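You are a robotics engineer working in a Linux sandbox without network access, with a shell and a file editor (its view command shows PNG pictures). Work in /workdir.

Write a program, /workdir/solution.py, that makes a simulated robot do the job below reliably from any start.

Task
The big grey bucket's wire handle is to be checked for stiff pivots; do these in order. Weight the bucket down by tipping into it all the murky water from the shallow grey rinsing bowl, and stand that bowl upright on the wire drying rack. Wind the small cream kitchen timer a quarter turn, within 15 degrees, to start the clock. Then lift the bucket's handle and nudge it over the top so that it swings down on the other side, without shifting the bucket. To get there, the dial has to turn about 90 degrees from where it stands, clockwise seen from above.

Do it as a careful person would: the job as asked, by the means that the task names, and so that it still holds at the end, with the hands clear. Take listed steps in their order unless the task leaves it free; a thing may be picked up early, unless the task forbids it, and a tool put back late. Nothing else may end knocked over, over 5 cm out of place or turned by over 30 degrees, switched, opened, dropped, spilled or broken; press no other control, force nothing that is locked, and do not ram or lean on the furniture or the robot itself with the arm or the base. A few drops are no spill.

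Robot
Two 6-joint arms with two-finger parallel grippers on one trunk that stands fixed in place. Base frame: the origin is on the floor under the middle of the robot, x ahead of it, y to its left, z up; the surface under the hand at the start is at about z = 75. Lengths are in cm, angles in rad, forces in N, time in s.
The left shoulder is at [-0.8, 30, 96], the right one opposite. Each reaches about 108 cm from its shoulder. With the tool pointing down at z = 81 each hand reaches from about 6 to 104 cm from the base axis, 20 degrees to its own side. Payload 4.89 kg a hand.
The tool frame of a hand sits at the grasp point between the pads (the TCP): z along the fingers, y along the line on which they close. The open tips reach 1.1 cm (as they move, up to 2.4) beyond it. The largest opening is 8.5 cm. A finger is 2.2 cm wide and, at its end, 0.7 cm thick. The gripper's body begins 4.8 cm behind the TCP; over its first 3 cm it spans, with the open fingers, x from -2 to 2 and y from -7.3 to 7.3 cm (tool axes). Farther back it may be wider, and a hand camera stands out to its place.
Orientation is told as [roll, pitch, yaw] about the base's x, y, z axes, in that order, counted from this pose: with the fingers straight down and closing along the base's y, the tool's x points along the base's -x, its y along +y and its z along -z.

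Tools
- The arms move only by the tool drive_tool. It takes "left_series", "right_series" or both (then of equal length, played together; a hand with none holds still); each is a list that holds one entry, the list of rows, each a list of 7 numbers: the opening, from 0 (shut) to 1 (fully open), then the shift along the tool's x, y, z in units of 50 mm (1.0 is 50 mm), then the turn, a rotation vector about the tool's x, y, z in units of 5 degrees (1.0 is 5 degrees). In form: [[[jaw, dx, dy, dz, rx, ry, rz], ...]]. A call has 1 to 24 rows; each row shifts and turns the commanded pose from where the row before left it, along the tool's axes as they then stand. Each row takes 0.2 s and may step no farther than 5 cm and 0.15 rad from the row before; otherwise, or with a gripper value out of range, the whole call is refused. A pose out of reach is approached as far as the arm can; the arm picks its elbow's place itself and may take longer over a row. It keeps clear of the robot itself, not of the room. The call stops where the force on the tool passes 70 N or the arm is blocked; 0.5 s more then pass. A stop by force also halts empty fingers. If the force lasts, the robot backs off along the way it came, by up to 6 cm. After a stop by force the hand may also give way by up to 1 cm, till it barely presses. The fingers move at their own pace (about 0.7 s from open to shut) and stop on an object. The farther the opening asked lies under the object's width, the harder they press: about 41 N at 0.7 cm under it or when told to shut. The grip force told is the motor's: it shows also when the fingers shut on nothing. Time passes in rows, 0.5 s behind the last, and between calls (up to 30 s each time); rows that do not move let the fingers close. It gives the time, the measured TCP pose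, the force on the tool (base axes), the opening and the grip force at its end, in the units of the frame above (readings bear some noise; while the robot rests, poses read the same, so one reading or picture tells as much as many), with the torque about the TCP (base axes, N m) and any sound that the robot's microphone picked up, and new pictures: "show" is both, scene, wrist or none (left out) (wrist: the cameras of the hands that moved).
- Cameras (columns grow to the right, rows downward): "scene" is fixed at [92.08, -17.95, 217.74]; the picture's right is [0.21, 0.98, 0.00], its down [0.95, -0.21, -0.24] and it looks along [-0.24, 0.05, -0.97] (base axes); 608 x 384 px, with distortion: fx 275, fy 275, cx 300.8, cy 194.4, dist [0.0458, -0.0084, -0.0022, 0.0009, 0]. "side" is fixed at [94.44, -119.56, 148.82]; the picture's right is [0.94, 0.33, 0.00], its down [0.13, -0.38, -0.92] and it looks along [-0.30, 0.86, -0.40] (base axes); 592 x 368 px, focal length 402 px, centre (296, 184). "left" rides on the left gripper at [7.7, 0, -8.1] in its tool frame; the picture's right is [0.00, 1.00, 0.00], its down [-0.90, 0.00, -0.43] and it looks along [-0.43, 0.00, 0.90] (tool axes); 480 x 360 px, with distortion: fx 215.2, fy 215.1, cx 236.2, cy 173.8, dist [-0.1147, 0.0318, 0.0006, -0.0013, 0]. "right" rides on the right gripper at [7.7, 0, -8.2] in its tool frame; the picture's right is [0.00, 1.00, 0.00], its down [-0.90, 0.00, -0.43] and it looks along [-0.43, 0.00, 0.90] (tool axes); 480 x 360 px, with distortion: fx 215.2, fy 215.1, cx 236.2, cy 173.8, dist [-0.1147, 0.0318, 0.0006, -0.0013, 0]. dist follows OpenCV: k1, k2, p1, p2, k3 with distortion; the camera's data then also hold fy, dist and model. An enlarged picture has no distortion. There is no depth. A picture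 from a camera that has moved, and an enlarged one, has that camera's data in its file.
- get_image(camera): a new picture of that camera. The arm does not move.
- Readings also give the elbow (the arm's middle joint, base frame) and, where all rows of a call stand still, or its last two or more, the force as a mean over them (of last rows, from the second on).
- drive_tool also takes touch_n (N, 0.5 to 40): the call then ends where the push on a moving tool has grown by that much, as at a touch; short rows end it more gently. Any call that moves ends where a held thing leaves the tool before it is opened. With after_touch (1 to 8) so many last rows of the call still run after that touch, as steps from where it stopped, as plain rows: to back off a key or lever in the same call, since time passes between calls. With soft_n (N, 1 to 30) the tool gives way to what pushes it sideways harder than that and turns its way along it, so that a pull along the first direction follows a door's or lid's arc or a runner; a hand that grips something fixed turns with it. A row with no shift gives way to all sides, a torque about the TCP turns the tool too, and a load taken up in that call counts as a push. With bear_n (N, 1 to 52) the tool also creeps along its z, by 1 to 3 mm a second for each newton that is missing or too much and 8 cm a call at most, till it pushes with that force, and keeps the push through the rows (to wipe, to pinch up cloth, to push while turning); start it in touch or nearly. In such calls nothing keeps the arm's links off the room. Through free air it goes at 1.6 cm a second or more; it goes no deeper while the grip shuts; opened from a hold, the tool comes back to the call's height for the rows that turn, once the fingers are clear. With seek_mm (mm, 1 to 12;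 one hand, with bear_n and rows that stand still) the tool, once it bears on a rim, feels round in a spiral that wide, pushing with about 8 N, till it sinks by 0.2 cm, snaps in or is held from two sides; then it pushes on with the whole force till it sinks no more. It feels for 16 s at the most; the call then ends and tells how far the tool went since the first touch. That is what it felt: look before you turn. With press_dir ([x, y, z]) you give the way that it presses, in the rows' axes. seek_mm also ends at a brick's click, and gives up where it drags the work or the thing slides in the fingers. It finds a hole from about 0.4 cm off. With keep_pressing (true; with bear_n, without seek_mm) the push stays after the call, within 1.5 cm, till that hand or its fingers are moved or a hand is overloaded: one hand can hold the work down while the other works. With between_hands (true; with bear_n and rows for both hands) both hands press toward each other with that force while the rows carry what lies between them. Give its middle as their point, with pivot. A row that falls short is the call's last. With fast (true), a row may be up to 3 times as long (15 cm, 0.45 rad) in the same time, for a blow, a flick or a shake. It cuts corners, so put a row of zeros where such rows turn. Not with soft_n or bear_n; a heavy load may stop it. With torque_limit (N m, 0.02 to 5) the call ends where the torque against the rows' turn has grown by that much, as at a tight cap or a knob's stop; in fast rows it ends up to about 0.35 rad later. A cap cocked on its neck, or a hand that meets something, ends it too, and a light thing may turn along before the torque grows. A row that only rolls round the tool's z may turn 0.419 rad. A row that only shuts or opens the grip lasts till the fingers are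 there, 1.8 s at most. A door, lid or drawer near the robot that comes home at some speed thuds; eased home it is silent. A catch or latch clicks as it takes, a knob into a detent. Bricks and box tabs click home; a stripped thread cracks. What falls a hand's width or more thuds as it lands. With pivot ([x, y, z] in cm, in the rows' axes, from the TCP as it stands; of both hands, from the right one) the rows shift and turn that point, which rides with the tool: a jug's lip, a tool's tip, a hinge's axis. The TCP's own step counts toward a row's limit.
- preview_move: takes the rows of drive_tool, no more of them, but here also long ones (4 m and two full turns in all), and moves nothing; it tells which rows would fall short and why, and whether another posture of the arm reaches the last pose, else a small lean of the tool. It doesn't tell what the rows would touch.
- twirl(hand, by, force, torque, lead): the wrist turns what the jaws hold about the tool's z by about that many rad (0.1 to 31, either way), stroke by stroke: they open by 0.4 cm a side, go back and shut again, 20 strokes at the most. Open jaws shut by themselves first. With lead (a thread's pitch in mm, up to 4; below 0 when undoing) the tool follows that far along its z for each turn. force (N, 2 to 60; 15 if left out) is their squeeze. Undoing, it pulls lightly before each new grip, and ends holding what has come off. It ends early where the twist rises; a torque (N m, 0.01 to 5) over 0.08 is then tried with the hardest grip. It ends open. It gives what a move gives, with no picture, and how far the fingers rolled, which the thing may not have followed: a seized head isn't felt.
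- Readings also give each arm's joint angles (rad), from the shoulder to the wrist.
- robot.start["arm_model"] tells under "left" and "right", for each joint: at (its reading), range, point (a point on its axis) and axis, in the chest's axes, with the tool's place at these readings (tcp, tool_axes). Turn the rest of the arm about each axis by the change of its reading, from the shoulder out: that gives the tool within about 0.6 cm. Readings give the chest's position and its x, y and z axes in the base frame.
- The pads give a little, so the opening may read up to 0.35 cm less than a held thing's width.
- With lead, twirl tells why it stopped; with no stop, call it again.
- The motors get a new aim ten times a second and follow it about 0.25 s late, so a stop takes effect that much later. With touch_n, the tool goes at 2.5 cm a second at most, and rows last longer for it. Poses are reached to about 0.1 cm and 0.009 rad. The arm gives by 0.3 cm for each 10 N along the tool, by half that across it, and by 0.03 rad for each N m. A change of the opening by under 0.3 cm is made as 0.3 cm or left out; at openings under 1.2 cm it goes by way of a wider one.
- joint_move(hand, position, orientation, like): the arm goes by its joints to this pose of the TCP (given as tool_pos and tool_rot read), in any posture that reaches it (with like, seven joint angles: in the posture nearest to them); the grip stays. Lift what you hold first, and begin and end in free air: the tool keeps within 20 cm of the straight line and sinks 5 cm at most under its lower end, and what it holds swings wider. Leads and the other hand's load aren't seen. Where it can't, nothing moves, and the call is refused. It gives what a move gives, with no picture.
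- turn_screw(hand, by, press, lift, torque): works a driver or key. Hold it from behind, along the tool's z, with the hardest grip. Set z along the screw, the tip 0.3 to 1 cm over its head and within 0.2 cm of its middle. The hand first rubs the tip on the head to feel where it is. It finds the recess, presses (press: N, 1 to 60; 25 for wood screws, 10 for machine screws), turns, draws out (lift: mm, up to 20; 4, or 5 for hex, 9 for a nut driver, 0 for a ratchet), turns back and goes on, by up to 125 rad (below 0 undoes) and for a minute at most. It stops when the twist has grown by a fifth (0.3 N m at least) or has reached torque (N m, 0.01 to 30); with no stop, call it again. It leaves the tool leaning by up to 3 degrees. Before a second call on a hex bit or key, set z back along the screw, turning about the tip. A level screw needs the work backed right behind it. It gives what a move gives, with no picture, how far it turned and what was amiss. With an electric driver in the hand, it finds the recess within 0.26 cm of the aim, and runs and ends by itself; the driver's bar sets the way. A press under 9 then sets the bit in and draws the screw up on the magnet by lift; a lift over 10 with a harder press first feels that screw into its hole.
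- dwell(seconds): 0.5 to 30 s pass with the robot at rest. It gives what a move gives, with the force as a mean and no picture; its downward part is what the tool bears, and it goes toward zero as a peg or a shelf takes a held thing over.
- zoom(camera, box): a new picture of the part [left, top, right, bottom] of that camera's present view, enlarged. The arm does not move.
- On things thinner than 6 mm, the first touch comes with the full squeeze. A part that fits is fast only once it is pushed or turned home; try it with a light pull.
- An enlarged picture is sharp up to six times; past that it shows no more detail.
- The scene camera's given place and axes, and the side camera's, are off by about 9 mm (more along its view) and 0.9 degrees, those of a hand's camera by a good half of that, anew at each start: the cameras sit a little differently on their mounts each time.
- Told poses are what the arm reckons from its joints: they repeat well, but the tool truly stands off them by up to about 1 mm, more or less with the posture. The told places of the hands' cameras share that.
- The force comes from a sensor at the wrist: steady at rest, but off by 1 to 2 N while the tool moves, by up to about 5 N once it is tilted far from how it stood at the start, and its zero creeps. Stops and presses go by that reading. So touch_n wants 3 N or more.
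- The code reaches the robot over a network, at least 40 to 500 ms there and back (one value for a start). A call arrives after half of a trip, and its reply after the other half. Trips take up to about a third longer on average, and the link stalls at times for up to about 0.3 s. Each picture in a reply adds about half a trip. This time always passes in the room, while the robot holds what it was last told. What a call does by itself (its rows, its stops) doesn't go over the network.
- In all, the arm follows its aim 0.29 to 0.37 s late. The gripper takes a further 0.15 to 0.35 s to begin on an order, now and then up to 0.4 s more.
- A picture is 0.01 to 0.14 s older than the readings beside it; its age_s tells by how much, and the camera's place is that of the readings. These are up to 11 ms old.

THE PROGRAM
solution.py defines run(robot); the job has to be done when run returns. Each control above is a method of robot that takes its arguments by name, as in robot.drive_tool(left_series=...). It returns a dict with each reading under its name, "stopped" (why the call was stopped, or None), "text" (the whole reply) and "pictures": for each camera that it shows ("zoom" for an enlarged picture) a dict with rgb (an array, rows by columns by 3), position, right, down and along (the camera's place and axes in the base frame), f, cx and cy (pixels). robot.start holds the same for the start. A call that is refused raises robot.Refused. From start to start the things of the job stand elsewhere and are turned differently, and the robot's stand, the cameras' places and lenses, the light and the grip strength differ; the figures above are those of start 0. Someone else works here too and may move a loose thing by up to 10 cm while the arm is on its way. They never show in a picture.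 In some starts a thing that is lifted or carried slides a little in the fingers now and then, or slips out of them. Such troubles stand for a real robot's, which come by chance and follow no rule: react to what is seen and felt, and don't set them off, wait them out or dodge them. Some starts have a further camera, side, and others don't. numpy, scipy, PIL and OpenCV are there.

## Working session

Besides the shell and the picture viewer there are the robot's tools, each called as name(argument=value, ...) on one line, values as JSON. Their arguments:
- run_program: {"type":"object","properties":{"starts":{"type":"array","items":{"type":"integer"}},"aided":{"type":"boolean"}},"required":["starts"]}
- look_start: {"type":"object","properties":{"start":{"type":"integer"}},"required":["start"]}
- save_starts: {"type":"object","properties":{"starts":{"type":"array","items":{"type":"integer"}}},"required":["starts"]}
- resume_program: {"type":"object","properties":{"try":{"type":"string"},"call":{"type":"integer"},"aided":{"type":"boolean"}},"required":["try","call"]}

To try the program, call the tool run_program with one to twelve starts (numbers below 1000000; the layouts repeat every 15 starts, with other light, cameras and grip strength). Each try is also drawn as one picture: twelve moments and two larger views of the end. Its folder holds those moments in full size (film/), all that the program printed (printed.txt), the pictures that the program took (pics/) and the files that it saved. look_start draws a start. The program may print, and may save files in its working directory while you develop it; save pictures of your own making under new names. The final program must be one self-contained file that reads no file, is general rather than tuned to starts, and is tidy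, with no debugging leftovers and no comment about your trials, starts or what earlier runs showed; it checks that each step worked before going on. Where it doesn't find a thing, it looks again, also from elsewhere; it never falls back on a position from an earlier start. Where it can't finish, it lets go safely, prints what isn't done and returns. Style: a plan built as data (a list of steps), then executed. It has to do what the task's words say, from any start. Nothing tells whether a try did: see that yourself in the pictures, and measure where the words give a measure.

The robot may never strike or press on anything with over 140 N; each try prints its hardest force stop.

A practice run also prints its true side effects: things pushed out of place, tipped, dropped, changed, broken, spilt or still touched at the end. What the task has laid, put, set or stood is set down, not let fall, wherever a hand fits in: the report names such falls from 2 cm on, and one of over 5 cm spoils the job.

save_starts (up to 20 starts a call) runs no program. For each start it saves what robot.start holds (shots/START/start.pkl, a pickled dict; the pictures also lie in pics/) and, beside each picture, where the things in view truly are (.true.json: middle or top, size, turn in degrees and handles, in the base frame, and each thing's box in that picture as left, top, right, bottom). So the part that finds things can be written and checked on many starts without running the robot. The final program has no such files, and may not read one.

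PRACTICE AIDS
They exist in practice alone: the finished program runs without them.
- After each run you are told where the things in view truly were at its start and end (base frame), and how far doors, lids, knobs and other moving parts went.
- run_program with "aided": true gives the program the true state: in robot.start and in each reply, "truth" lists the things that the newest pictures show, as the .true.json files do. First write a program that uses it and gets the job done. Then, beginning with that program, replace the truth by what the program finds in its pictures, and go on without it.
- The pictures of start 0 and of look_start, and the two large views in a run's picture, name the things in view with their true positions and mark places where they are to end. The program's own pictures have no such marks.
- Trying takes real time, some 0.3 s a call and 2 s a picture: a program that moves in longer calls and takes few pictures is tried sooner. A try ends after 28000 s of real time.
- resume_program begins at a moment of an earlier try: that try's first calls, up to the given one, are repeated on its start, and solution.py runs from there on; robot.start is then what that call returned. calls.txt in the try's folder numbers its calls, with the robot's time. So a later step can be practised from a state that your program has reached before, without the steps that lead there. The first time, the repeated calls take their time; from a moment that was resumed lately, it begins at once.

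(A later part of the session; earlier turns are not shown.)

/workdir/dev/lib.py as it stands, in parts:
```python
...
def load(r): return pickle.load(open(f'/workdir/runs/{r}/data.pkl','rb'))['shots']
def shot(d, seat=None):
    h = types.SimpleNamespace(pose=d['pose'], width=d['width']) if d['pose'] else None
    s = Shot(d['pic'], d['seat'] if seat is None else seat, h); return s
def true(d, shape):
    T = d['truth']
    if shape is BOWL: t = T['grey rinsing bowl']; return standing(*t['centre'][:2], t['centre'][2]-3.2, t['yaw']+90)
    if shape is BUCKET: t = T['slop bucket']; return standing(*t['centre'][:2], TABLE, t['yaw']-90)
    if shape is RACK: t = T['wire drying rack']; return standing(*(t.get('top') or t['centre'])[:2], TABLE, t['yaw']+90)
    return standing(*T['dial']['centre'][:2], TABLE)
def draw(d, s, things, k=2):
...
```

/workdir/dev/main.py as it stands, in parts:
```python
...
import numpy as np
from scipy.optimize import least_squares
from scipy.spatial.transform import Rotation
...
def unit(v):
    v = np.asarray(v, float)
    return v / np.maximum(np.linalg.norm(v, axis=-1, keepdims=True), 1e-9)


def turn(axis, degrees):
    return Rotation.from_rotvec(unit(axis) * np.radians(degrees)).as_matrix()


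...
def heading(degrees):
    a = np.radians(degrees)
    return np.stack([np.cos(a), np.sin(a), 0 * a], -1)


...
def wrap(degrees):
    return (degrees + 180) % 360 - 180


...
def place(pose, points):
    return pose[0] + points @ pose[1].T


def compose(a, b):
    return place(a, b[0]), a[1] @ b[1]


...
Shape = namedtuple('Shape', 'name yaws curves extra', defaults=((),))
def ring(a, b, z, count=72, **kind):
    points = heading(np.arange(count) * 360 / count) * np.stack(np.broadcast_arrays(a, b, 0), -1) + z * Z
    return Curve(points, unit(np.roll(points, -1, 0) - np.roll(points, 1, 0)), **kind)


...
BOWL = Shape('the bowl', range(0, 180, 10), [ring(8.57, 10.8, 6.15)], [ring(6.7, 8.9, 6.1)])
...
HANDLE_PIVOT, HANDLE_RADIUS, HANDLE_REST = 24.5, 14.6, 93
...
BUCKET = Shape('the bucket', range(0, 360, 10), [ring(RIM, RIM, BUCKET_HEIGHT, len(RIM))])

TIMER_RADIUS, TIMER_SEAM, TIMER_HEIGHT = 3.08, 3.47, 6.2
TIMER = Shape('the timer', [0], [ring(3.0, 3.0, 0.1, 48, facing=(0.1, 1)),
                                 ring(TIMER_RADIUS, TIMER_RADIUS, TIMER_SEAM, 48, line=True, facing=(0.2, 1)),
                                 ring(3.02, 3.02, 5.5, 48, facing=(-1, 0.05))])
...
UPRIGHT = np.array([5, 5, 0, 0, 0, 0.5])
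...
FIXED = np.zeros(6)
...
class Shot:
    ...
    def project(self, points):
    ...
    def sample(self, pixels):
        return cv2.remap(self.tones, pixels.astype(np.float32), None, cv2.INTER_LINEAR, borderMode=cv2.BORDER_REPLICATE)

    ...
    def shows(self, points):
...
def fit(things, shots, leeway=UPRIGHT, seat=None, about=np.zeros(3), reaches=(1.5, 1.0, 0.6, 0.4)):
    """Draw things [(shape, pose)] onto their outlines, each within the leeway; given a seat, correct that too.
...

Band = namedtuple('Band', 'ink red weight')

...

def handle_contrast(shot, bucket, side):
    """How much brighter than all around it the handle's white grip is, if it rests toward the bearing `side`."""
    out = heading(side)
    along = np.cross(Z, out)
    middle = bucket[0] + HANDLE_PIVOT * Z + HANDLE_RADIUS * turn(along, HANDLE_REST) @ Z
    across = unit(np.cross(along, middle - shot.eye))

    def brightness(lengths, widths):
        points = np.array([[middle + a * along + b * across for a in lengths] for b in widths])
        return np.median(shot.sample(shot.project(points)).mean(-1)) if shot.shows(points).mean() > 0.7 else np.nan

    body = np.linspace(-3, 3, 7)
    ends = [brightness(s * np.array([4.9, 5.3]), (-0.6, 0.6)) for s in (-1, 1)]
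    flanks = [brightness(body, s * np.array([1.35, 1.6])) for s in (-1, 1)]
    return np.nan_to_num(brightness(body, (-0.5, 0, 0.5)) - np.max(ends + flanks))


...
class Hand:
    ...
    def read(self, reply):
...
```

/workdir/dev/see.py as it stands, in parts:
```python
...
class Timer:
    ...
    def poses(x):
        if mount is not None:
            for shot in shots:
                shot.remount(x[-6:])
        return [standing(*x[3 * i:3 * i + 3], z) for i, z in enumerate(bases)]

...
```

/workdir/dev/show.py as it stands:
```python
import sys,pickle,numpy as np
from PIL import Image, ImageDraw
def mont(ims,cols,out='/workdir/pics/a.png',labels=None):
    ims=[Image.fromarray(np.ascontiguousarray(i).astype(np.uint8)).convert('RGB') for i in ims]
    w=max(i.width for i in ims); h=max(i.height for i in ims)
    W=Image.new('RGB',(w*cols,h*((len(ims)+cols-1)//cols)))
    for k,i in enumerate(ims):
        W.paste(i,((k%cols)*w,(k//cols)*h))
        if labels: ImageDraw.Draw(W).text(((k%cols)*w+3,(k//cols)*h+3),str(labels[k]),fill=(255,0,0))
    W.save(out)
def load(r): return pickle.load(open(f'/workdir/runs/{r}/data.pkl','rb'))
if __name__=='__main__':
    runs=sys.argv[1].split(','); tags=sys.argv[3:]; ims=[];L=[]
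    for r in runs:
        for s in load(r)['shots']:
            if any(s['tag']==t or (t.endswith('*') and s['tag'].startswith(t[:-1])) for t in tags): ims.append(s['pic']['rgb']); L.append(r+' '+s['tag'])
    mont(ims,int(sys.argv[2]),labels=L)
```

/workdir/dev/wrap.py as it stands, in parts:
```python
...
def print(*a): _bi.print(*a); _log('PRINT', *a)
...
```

View /workdir/pics/a.png

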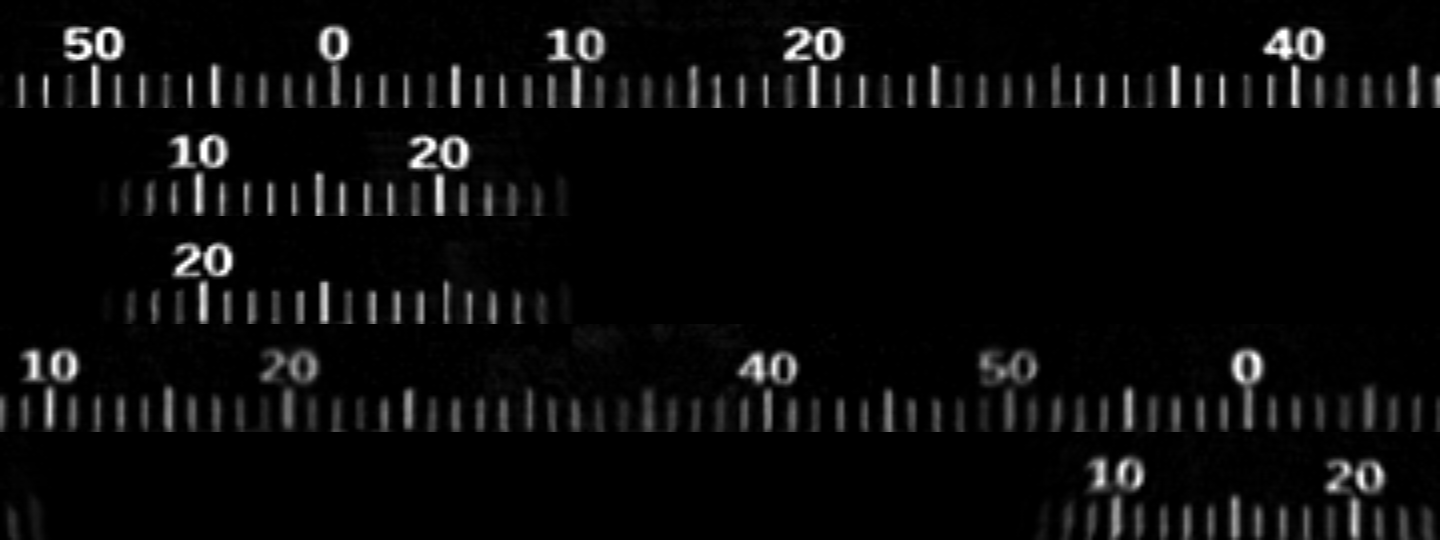

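```bash
cd /workdir/dev; python - <<'E'
s=open('main.py').read()
a=s.index("Band = namedtuple"); b=s.index("def handle_contrast")
new='''Band = namedtuple('Band', 'ticks numerals red weight')


def unroll(shot, timer):
    """The timer's side, degree by degree: the ink on the dial's scale, the red below it, and how well each is seen."""
    outward = heading(np.arange(360.0))
    facing = outward @ unit((shot.eye - timer[0]) * [1, 1, 0])

    def strip(low, high):
        return timer[0] + TIMER_RADIUS * outward + (TIMER_SEAM + np.arange(low, high, 0.05)[:, None, None]) * Z

    def ink(low, high):
        grey = np.tile(shot.sample(shot.project(strip(low, high))).mean(-1), 3)
        return cv2.morphologyEx(grey, cv2.MORPH_BLACKHAT, np.ones((1, 15)))[:, 360:720]

    red = (shot.sample(shot.project(strip(-0.55, -0.2))) @ [1, -0.5, -0.5]).mean(0)
    weight = np.clip((facing - 0.5) * 5, 0, 1) * shot.shows(strip(-0.55, 1.6)).all(0)
    return Band(ink(0.15, 0.4).mean(0), ink(0.8, 1.6), red - np.median(red[facing > 0.5]), weight)


def merge(bands):
    weight = sum(band.weight for band in bands)
    layers = [sum(band[i] * band.weight for band in bands) / np.maximum(weight, 1e-6) for i in range(3)]
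    return Band(*layers, np.minimum(weight, 1))


def tick_strength(band):
    """Share of the ink's variation that comes as one tick a minute."""
    ticks = (band.ticks - band.ticks @ band.weight / max(band.weight.sum(), 1)) * band.weight
    wave = abs(ticks @ np.exp(2j * np.pi * np.arange(360) / 6))
    return wave / np.sqrt((ticks @ ticks + 0.02) * (band.weight @ band.weight + 1))


def red_mark(band):
    """Bearing of the pointer on the timer's base, or None."""
    red = band.red * (band.weight > 0.3)
    near = np.arange(-5, 6) + red.argmax()
    return np.average(near, weights=np.maximum(red[near % 360], 0) ** 2) if red.max() > 0.15 else None


def dial_turn(before, after):
    """How far the dial went clockwise against the pointer between two bands, and how well their numerals match."""
    old, new = (gaussian_filter(band.numerals, (1.5, 0.8), mode=('nearest', 'wrap')) for band in (before, after))

    def likeness(shift):
        weight = np.broadcast_to(after.weight * np.roll(before.weight, -shift), new.shape).ravel() + 1e-9
        c = np.cov(new.ravel(), np.roll(old, -shift, 1).ravel(), aweights=weight)
        return c[0, 1] / np.sqrt(c[0, 0] * c[1, 1] + 1e-12) * min(1, weight.mean() * 360 / 60)

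    shift = max(range(360), key=likeness)
    return wrap(shift - (red_mark(before) - red_mark(after))), likeness(shift)


'''
s=s[:a]+new+s[b:]
s=s.replace("from scipy.optimize","from scipy.ndimage import gaussian_filter\nfrom scipy.optimize")
s=s.replace("TIMER_RADIUS, TIMER_SEAM, TIMER_HEIGHT = 3.08,","TIMER_RADIUS, TIMER_SEAM, TIMER_HEIGHT = 3.1,")
open('main.py','w').write(s)
E
cat > t3.py <<'E'
from lib import *
def curve(before, after):
    old, new = (gaussian_filter(band.numerals, (1.5, 0.8), mode=('nearest', 'wrap')) for band in (before, after))
    def likeness(shift):
        weight = np.broadcast_to(after.weight * np.roll(before.weight, -shift), new.shape).ravel() + 1e-9
        c = np.cov(new.ravel(), np.roll(old, -shift, 1).ravel(), aweights=weight)
        return c[0, 1] / np.sqrt(c[0, 0] * c[1, 1] + 1e-12) * min(1, weight.mean() * 360 / 60)
    L=np.array([likeness(s) for s in range(360)]); out=[]
    for _ in range(3):
        i=L.argmax(); out.append((int(i),round(float(L[i]),2))); L[np.arange(i-15,i+15)%360]=0
    return out
for run,ids in (('012_start29',(30,32,34,36,39,42,45,47,50,53)),('012_start28',(25,27,29,31,34))):
    D=load(run)
    def band(i):
        s=shot(D[i]); t=fit([(TIMER,true(D[i],TIMER))],[s],reaches=(0.8,0.4,0.2)).poses[0]; return unroll(s,t)
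    bs=[band(i) for i in ids]; b0=merge(bs[:4])
    for b in bs[4:]: print(dial_turn(b0,b),curve(b0,b),tick_strength(b), b.red.max())
E
python t3.py
```

```text
(np.float64(94.56493387619219), np.float64(0.9703109608184323)) [(94, 0.97), (274, 0.88), (34, 0.79)] 0.5343649415865209 0.8362883499690464
(np.float64(153.34426363787924), np.float64(0.9707697133229043)) [(153, 0.97), (333, 0.76), (273, 0.6)] 0.5394363457020439 0.8289741958890642
(np.float64(93.43837889471723), np.float64(0.9743391857874965)) [(93, 0.97), (273, 0.88), (33, 0.78)] 0.527558811861247 0.816878250667027
(np.float64(93.55126112449602), np.float64(0.9430148065197067)) [(93, 0.94), (273, 0.87), (33, 0.79)] 0.5526018596492094 0.8383346796035767
(np.float64(152.25143576133803), np.float64(0.9684682069003598)) [(152, 0.97), (332, 0.76), (273, 0.6)] 0.5118570817506766 0.8883950710296631
(np.float64(95.69043887399943), np.float64(0.9604811056293151)) [(92, 0.96), (272, 0.86), (33, 0.78)] 0.5449530392534574 0.8338732719421387
(np.float64(90.11206399071011), np.float64(0.9328857149001648)) [(93, 0.93), (273, 0.85), (34, 0.8)] 0.5759022723874907 1.0555964708328247
```

```bash
cd /workdir/dev; cat > t4.py <<'E'
from lib import *
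ims=[]
for run,ids in (('012_start28',(35,36,37,38,39)),('012_start29',(54,55,56,57,58))):
    D=load(run)
    ims+=[D[i]['pic']['rgb'] for i in ids]
mont(ims,4)
E
python t4.py; grep -n -i "sound\|thud\|click" ../runs/012_start28/calls.txt | head; tail -22 ../runs/012_start28/calls.txt | cut -c1-200
```

```text
107 191.3 s drive_tool
108 191.6 s get_image
109 192.2 s preview_move
110 194.8 s drive_tool
111 195.1 s get_image
112 195.5 s preview_move
113 198.7 s drive_tool
114 200.0 s drive_tool
115 200.2 s get_image
116 202.8 s drive_tool
117 206.2 s drive_tool
118 210.9 s drive_tool
119 213.1 s drive_tool
120 213.3 s preview_move
121 217.8 s drive_tool
122 218.1 s preview_move
123 218.3 s preview_move
124 224.1 s drive_tool
125 226.0 s drive_tool
126 226.3 s get_image
127 226.7 s preview_move
128 228.7 s drive_tool
```

View /workdir/pics/a.png

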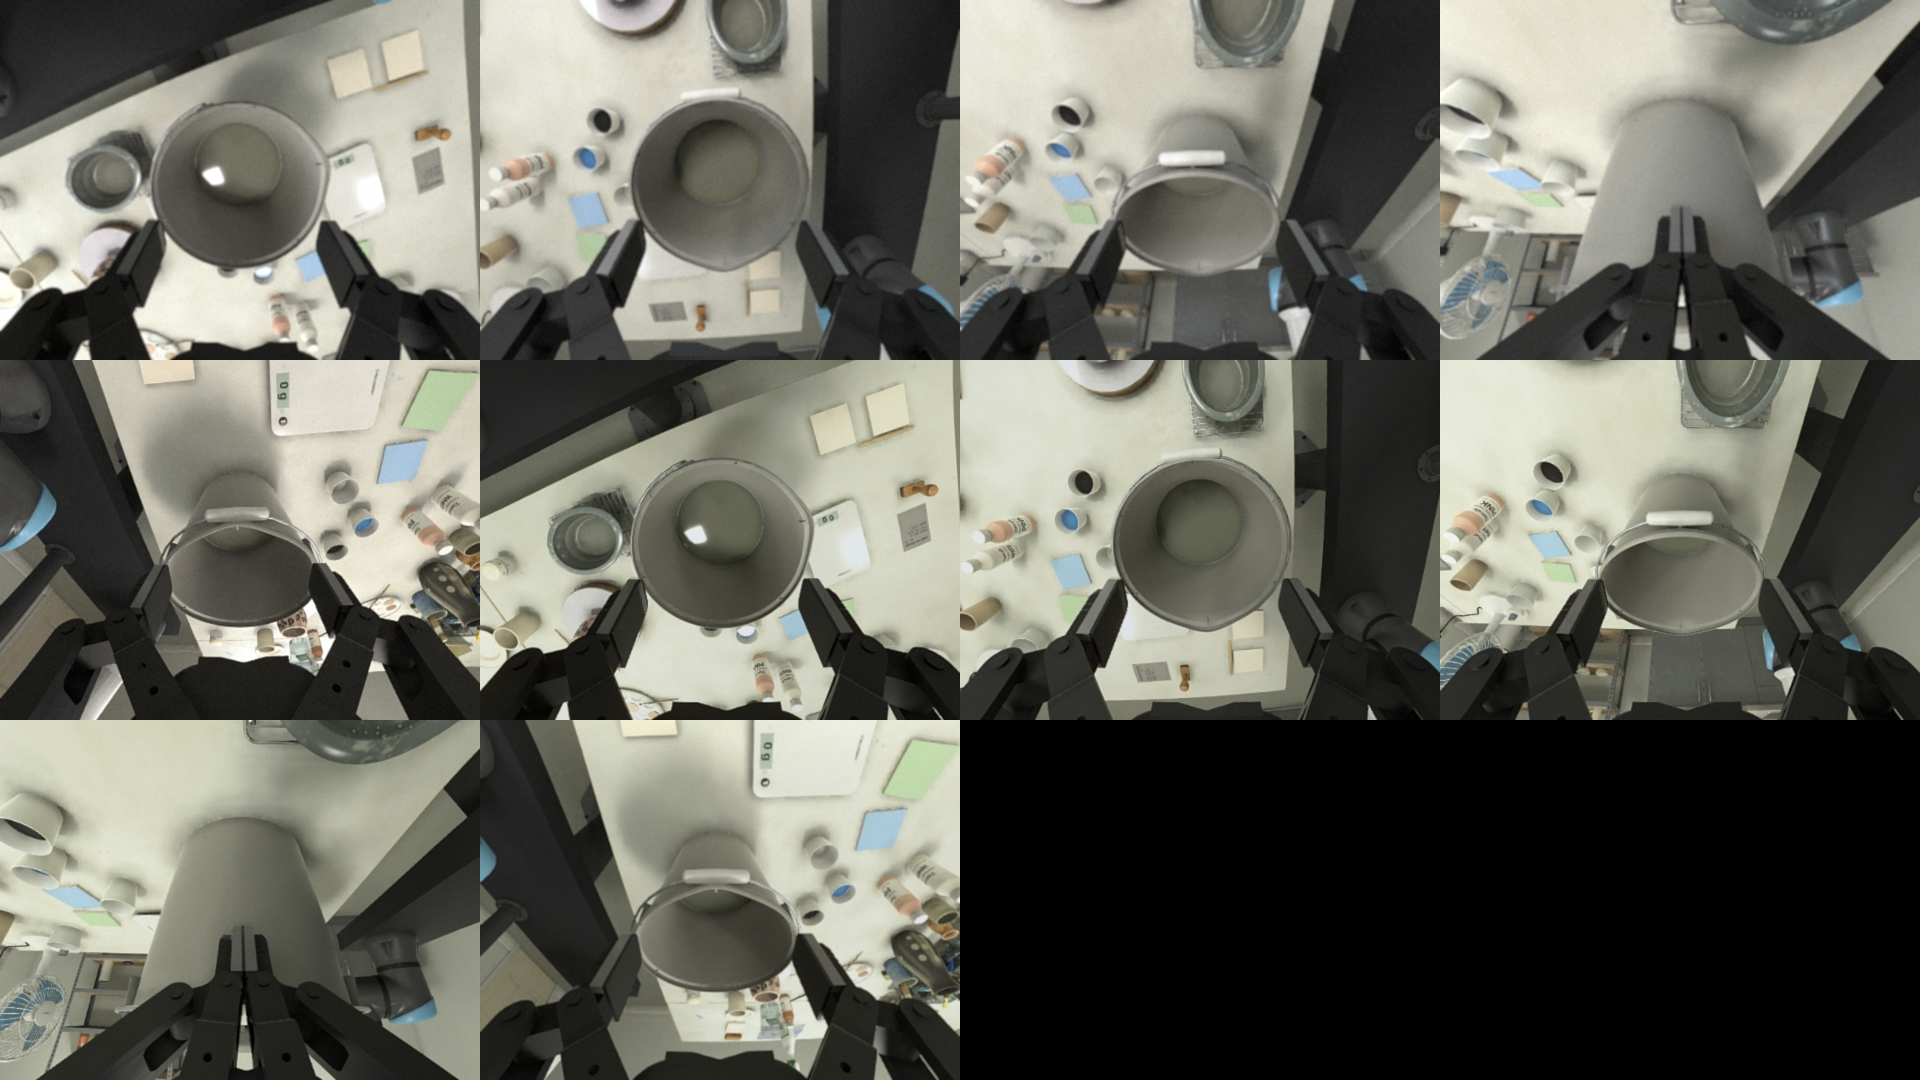

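```bash
cd /workdir/dev; cat > t4.py <<'E'
from lib import *
ims=[]
for run,ids in (('012_start28',(8,9,11,12,13,16,18,19,21)),):
    D=load(run)
    for i in ids:
        d=D[i]; s=shot(d); th=[(BUCKET,true(d,BUCKET))]
        if d['load']: s.load=compose(d['pose'],d['load']); th.append((BOWL,s.load))
        im=draw(d,s,th[:1],1.3)
        if d['load']:
            b=s.load; s.load=None
            for p in s.project(place(b,BOWL.curves[0].points)): cv2.circle(im,tuple(int(v*1.3) for v in p),1,(255,255,0),-1)
        ims.append(im[:468,:640])
mont(ims,3)
E
python t4.py
```

```text
(no output)
```

View /workdir/pics/a.png

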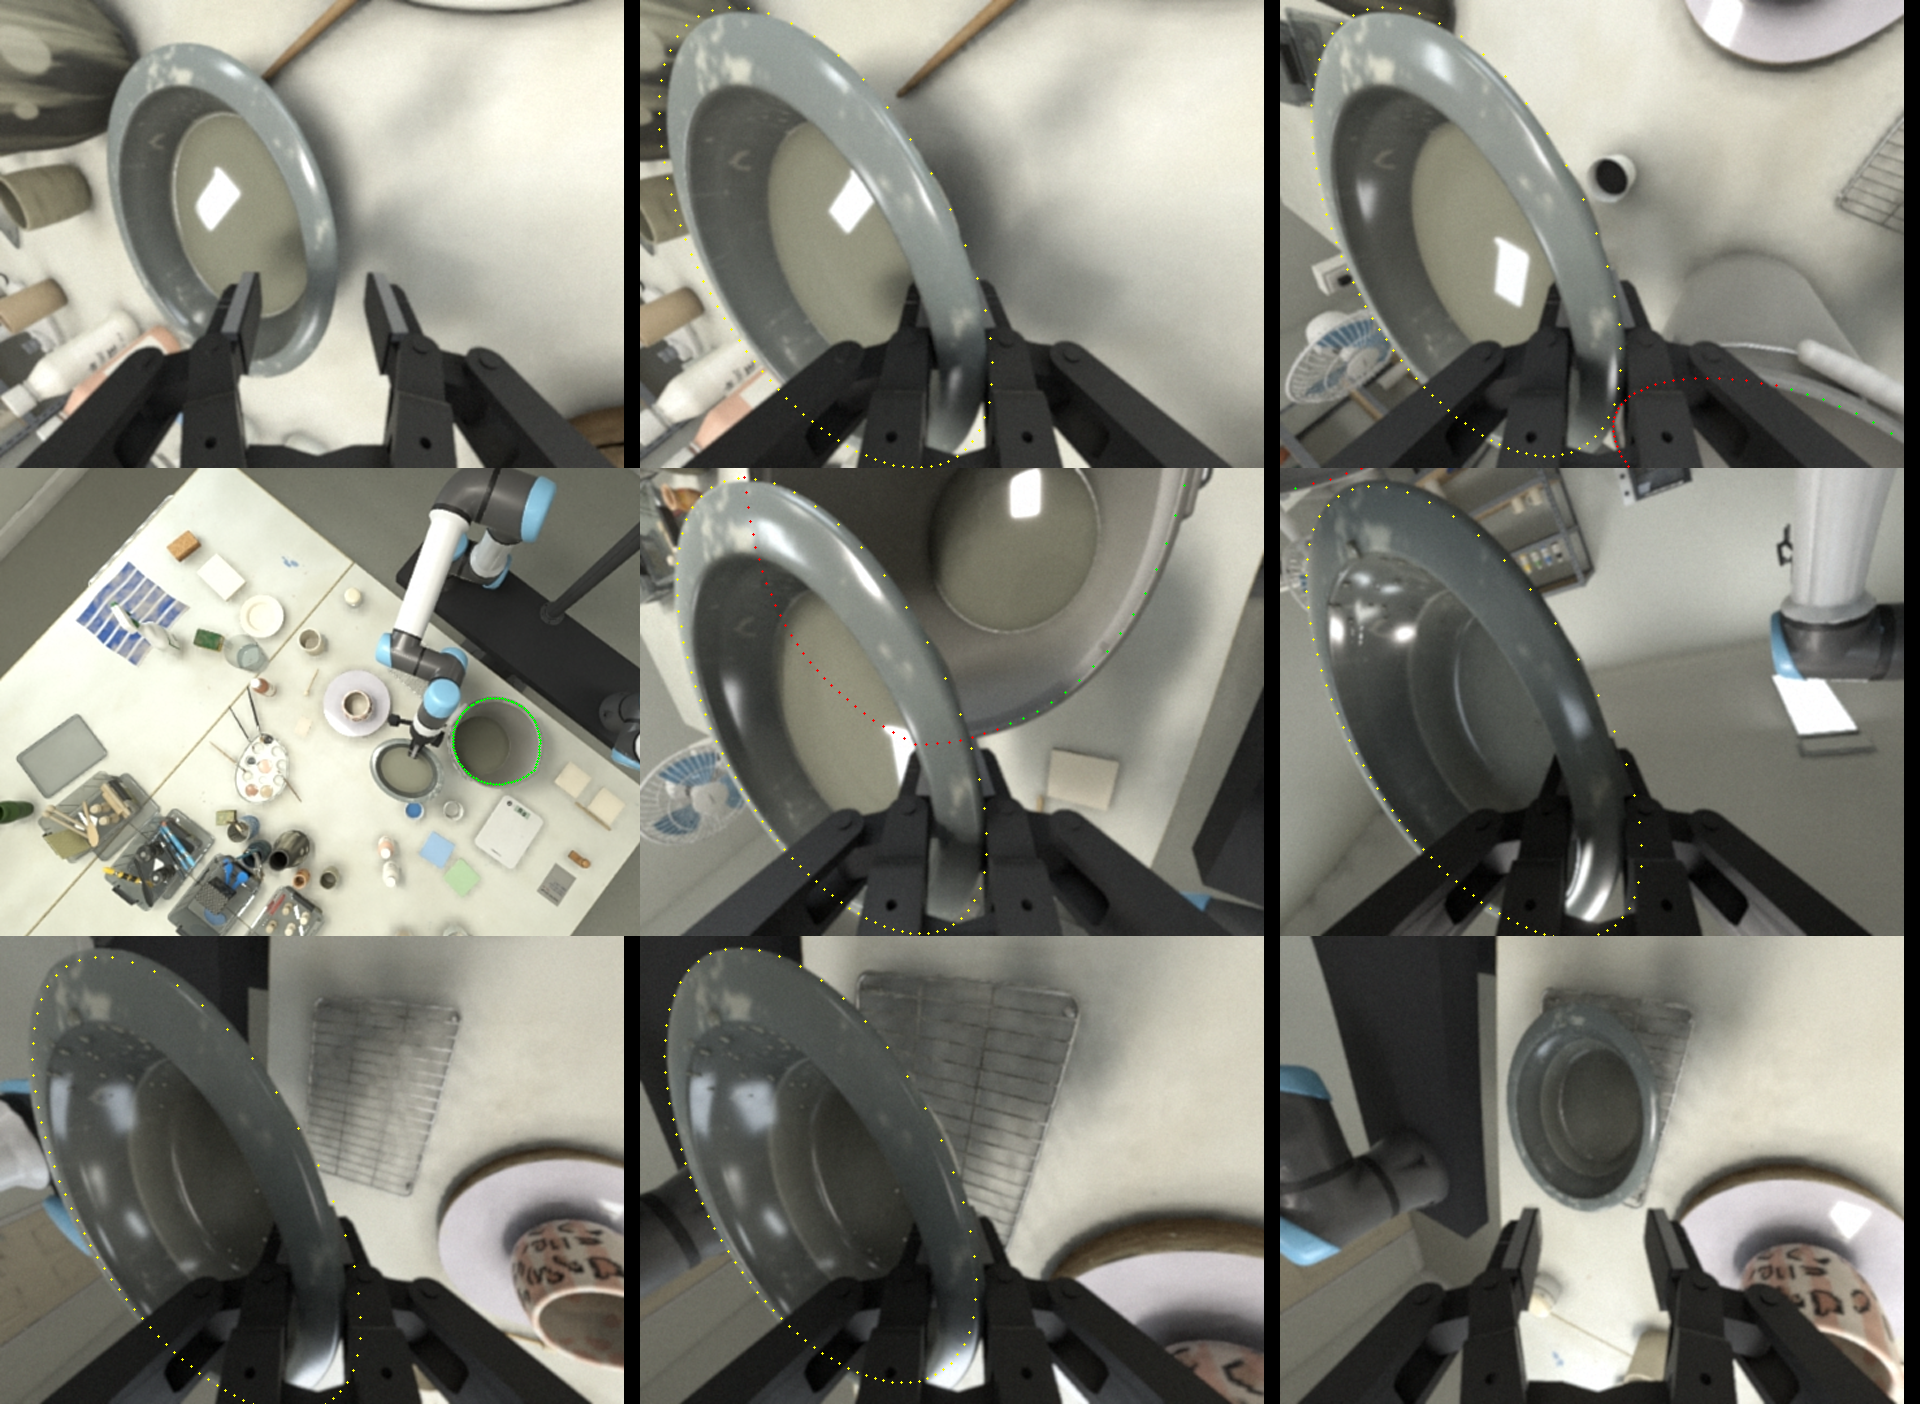

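```bash
cd /workdir/dev; cat > t4.py <<'E'
from lib import *
for run,ids in (('012_start28',(37,38,39)),('012_start29',(56,57,58))):
    D=load(run)
    for i in ids:
        d=D[i]; s=shot(d); b=true(d,BUCKET)
        if i in (39,58): fit([(BUCKET,b)],[s],FIXED,FIXED,reaches=(2.5,1.5,1,.6,.4))
        out=[]
        for r in np.arange(9.0,11.6,0.25):
            f=fit([(Shape('b',[0],[ring(r,r,0.1,72,facing=(0.25,1))]),b)],[s],UPRIGHT,reaches=(1,.6,.4))
            out.append('%.2f:q%.2f/%.1f'%(r,f.quality[0],np.linalg.norm(f.poses[0][0]-b[0])))
        print(run,i,*out)
def parts(shot,bucket,side):
    out = heading(side)
    along = np.cross(Z, out)
    middle = bucket[0] + HANDLE_PIVOT * Z + HANDLE_RADIUS * turn(along, HANDLE_REST) @ Z
    across = unit(np.cross(along, middle - shot.eye))
    P=np.array([[middle + a * along + b * across for a in np.arange(-7,7,.05)] for b in np.arange(-3,3,.05)])
    return np.clip(np.exp(shot.sample(shot.project(P)))-15,0,255)
ims=[]
for run,ids in (('012_start28',(37,39)),('012_start29',(56,58))):
    D=load(run)
    for i,side in zip(ids,(-90,90)):
        d=D[i]; s=shot(d); b=true(d,BUCKET); fit([(BUCKET,b)],[s],FIXED,d['seat'],reaches=(2.5,1.5,1,.6,.4))
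        print([round(float(handle_contrast(s,b,side+o)),2) for o in (-40,-30,-8,-4,0,4,8,30,40)])
        ims.append(cv2.resize(parts(s,b,side),None,fx=2,fy=2))
mont(ims,2)
E
python t4.py
```

```text
012_start28 37 9.00:q0.17/0.2 9.25:q0.17/0.5 9.50:q0.07/2.8 9.75:q0.13/0.4 10.00:q0.17/1.0 10.25:q0.17/1.0 10.50:q0.08/0.5 10.75:q0.17/0.2 11.00:q0.21/0.2 11.25:q0.13/0.6 11.50:q0.13/0.6
012_start28 38 9.00:q0.18/0.3 9.25:q0.29/0.9 9.50:q0.16/0.7 9.75:q0.37/0.3 10.00:q0.39/0.0 10.25:q0.41/0.2 10.50:q0.31/0.6 10.75:q0.25/0.8 11.00:q0.23/0.4 11.25:q0.33/0.6 11.50:q0.09/0.4
012_start28 39 9.00:q0.33/1.2 9.25:q0.53/0.8 9.50:q0.52/0.5 9.75:q0.55/0.3 10.00:q0.52/0.0 10.25:q0.44/0.3 10.50:q0.35/0.8 10.75:q0.08/1.4 11.00:q0.30/0.0 11.25:q0.24/0.2 11.50:q0.12/0.2
012_start29 56 9.00:q0.14/3.5 9.25:q0.41/1.0 9.50:q0.45/0.8 9.75:q0.35/0.5 10.00:q0.41/0.3 10.25:q0.39/0.1 10.50:q0.29/0.3 10.75:q0.27/0.5 11.00:q0.16/1.0 11.25:q0.26/1.0 11.50:q0.27/0.2
012_start29 57 9.00:q0.40/1.2 9.25:q0.42/1.0 9.50:q0.42/0.7 9.75:q0.55/0.5 10.00:q0.54/0.2 10.25:q0.61/0.1 10.50:q0.58/0.4 10.75:q0.46/0.5 11.00:q0.27/0.7 11.25:q0.45/1.1 11.50:q0.37/1.4
012_start29 58 9.00:q0.13/0.4 9.25:q0.13/1.4 9.50:q0.13/0.1 9.75:q0.25/0.7 10.00:q0.32/0.5 10.25:q0.36/0.2 10.50:q0.14/0.1 10.75:q0.16/1.1 11.00:q0.13/1.8 11.25:q0.24/0.3 11.50:q0.17/0.1
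[-0.33, -0.49, 0.06, 0.05, 0.27, 0.19, 0.08, -0.16, -0.21]
[-0.16, -0.36, -0.06, 0.07, 0.14, -0.08, 0.06, -0.55, -0.11]
[-0.07, -0.44, 0.07, 0.03, 0.23, 0.2, 0.09, -0.13, -0.15]
[-0.15, -0.22, -0.07, 0.1, 0.15, -0.1, -0.01, -0.42, -0.3]
```

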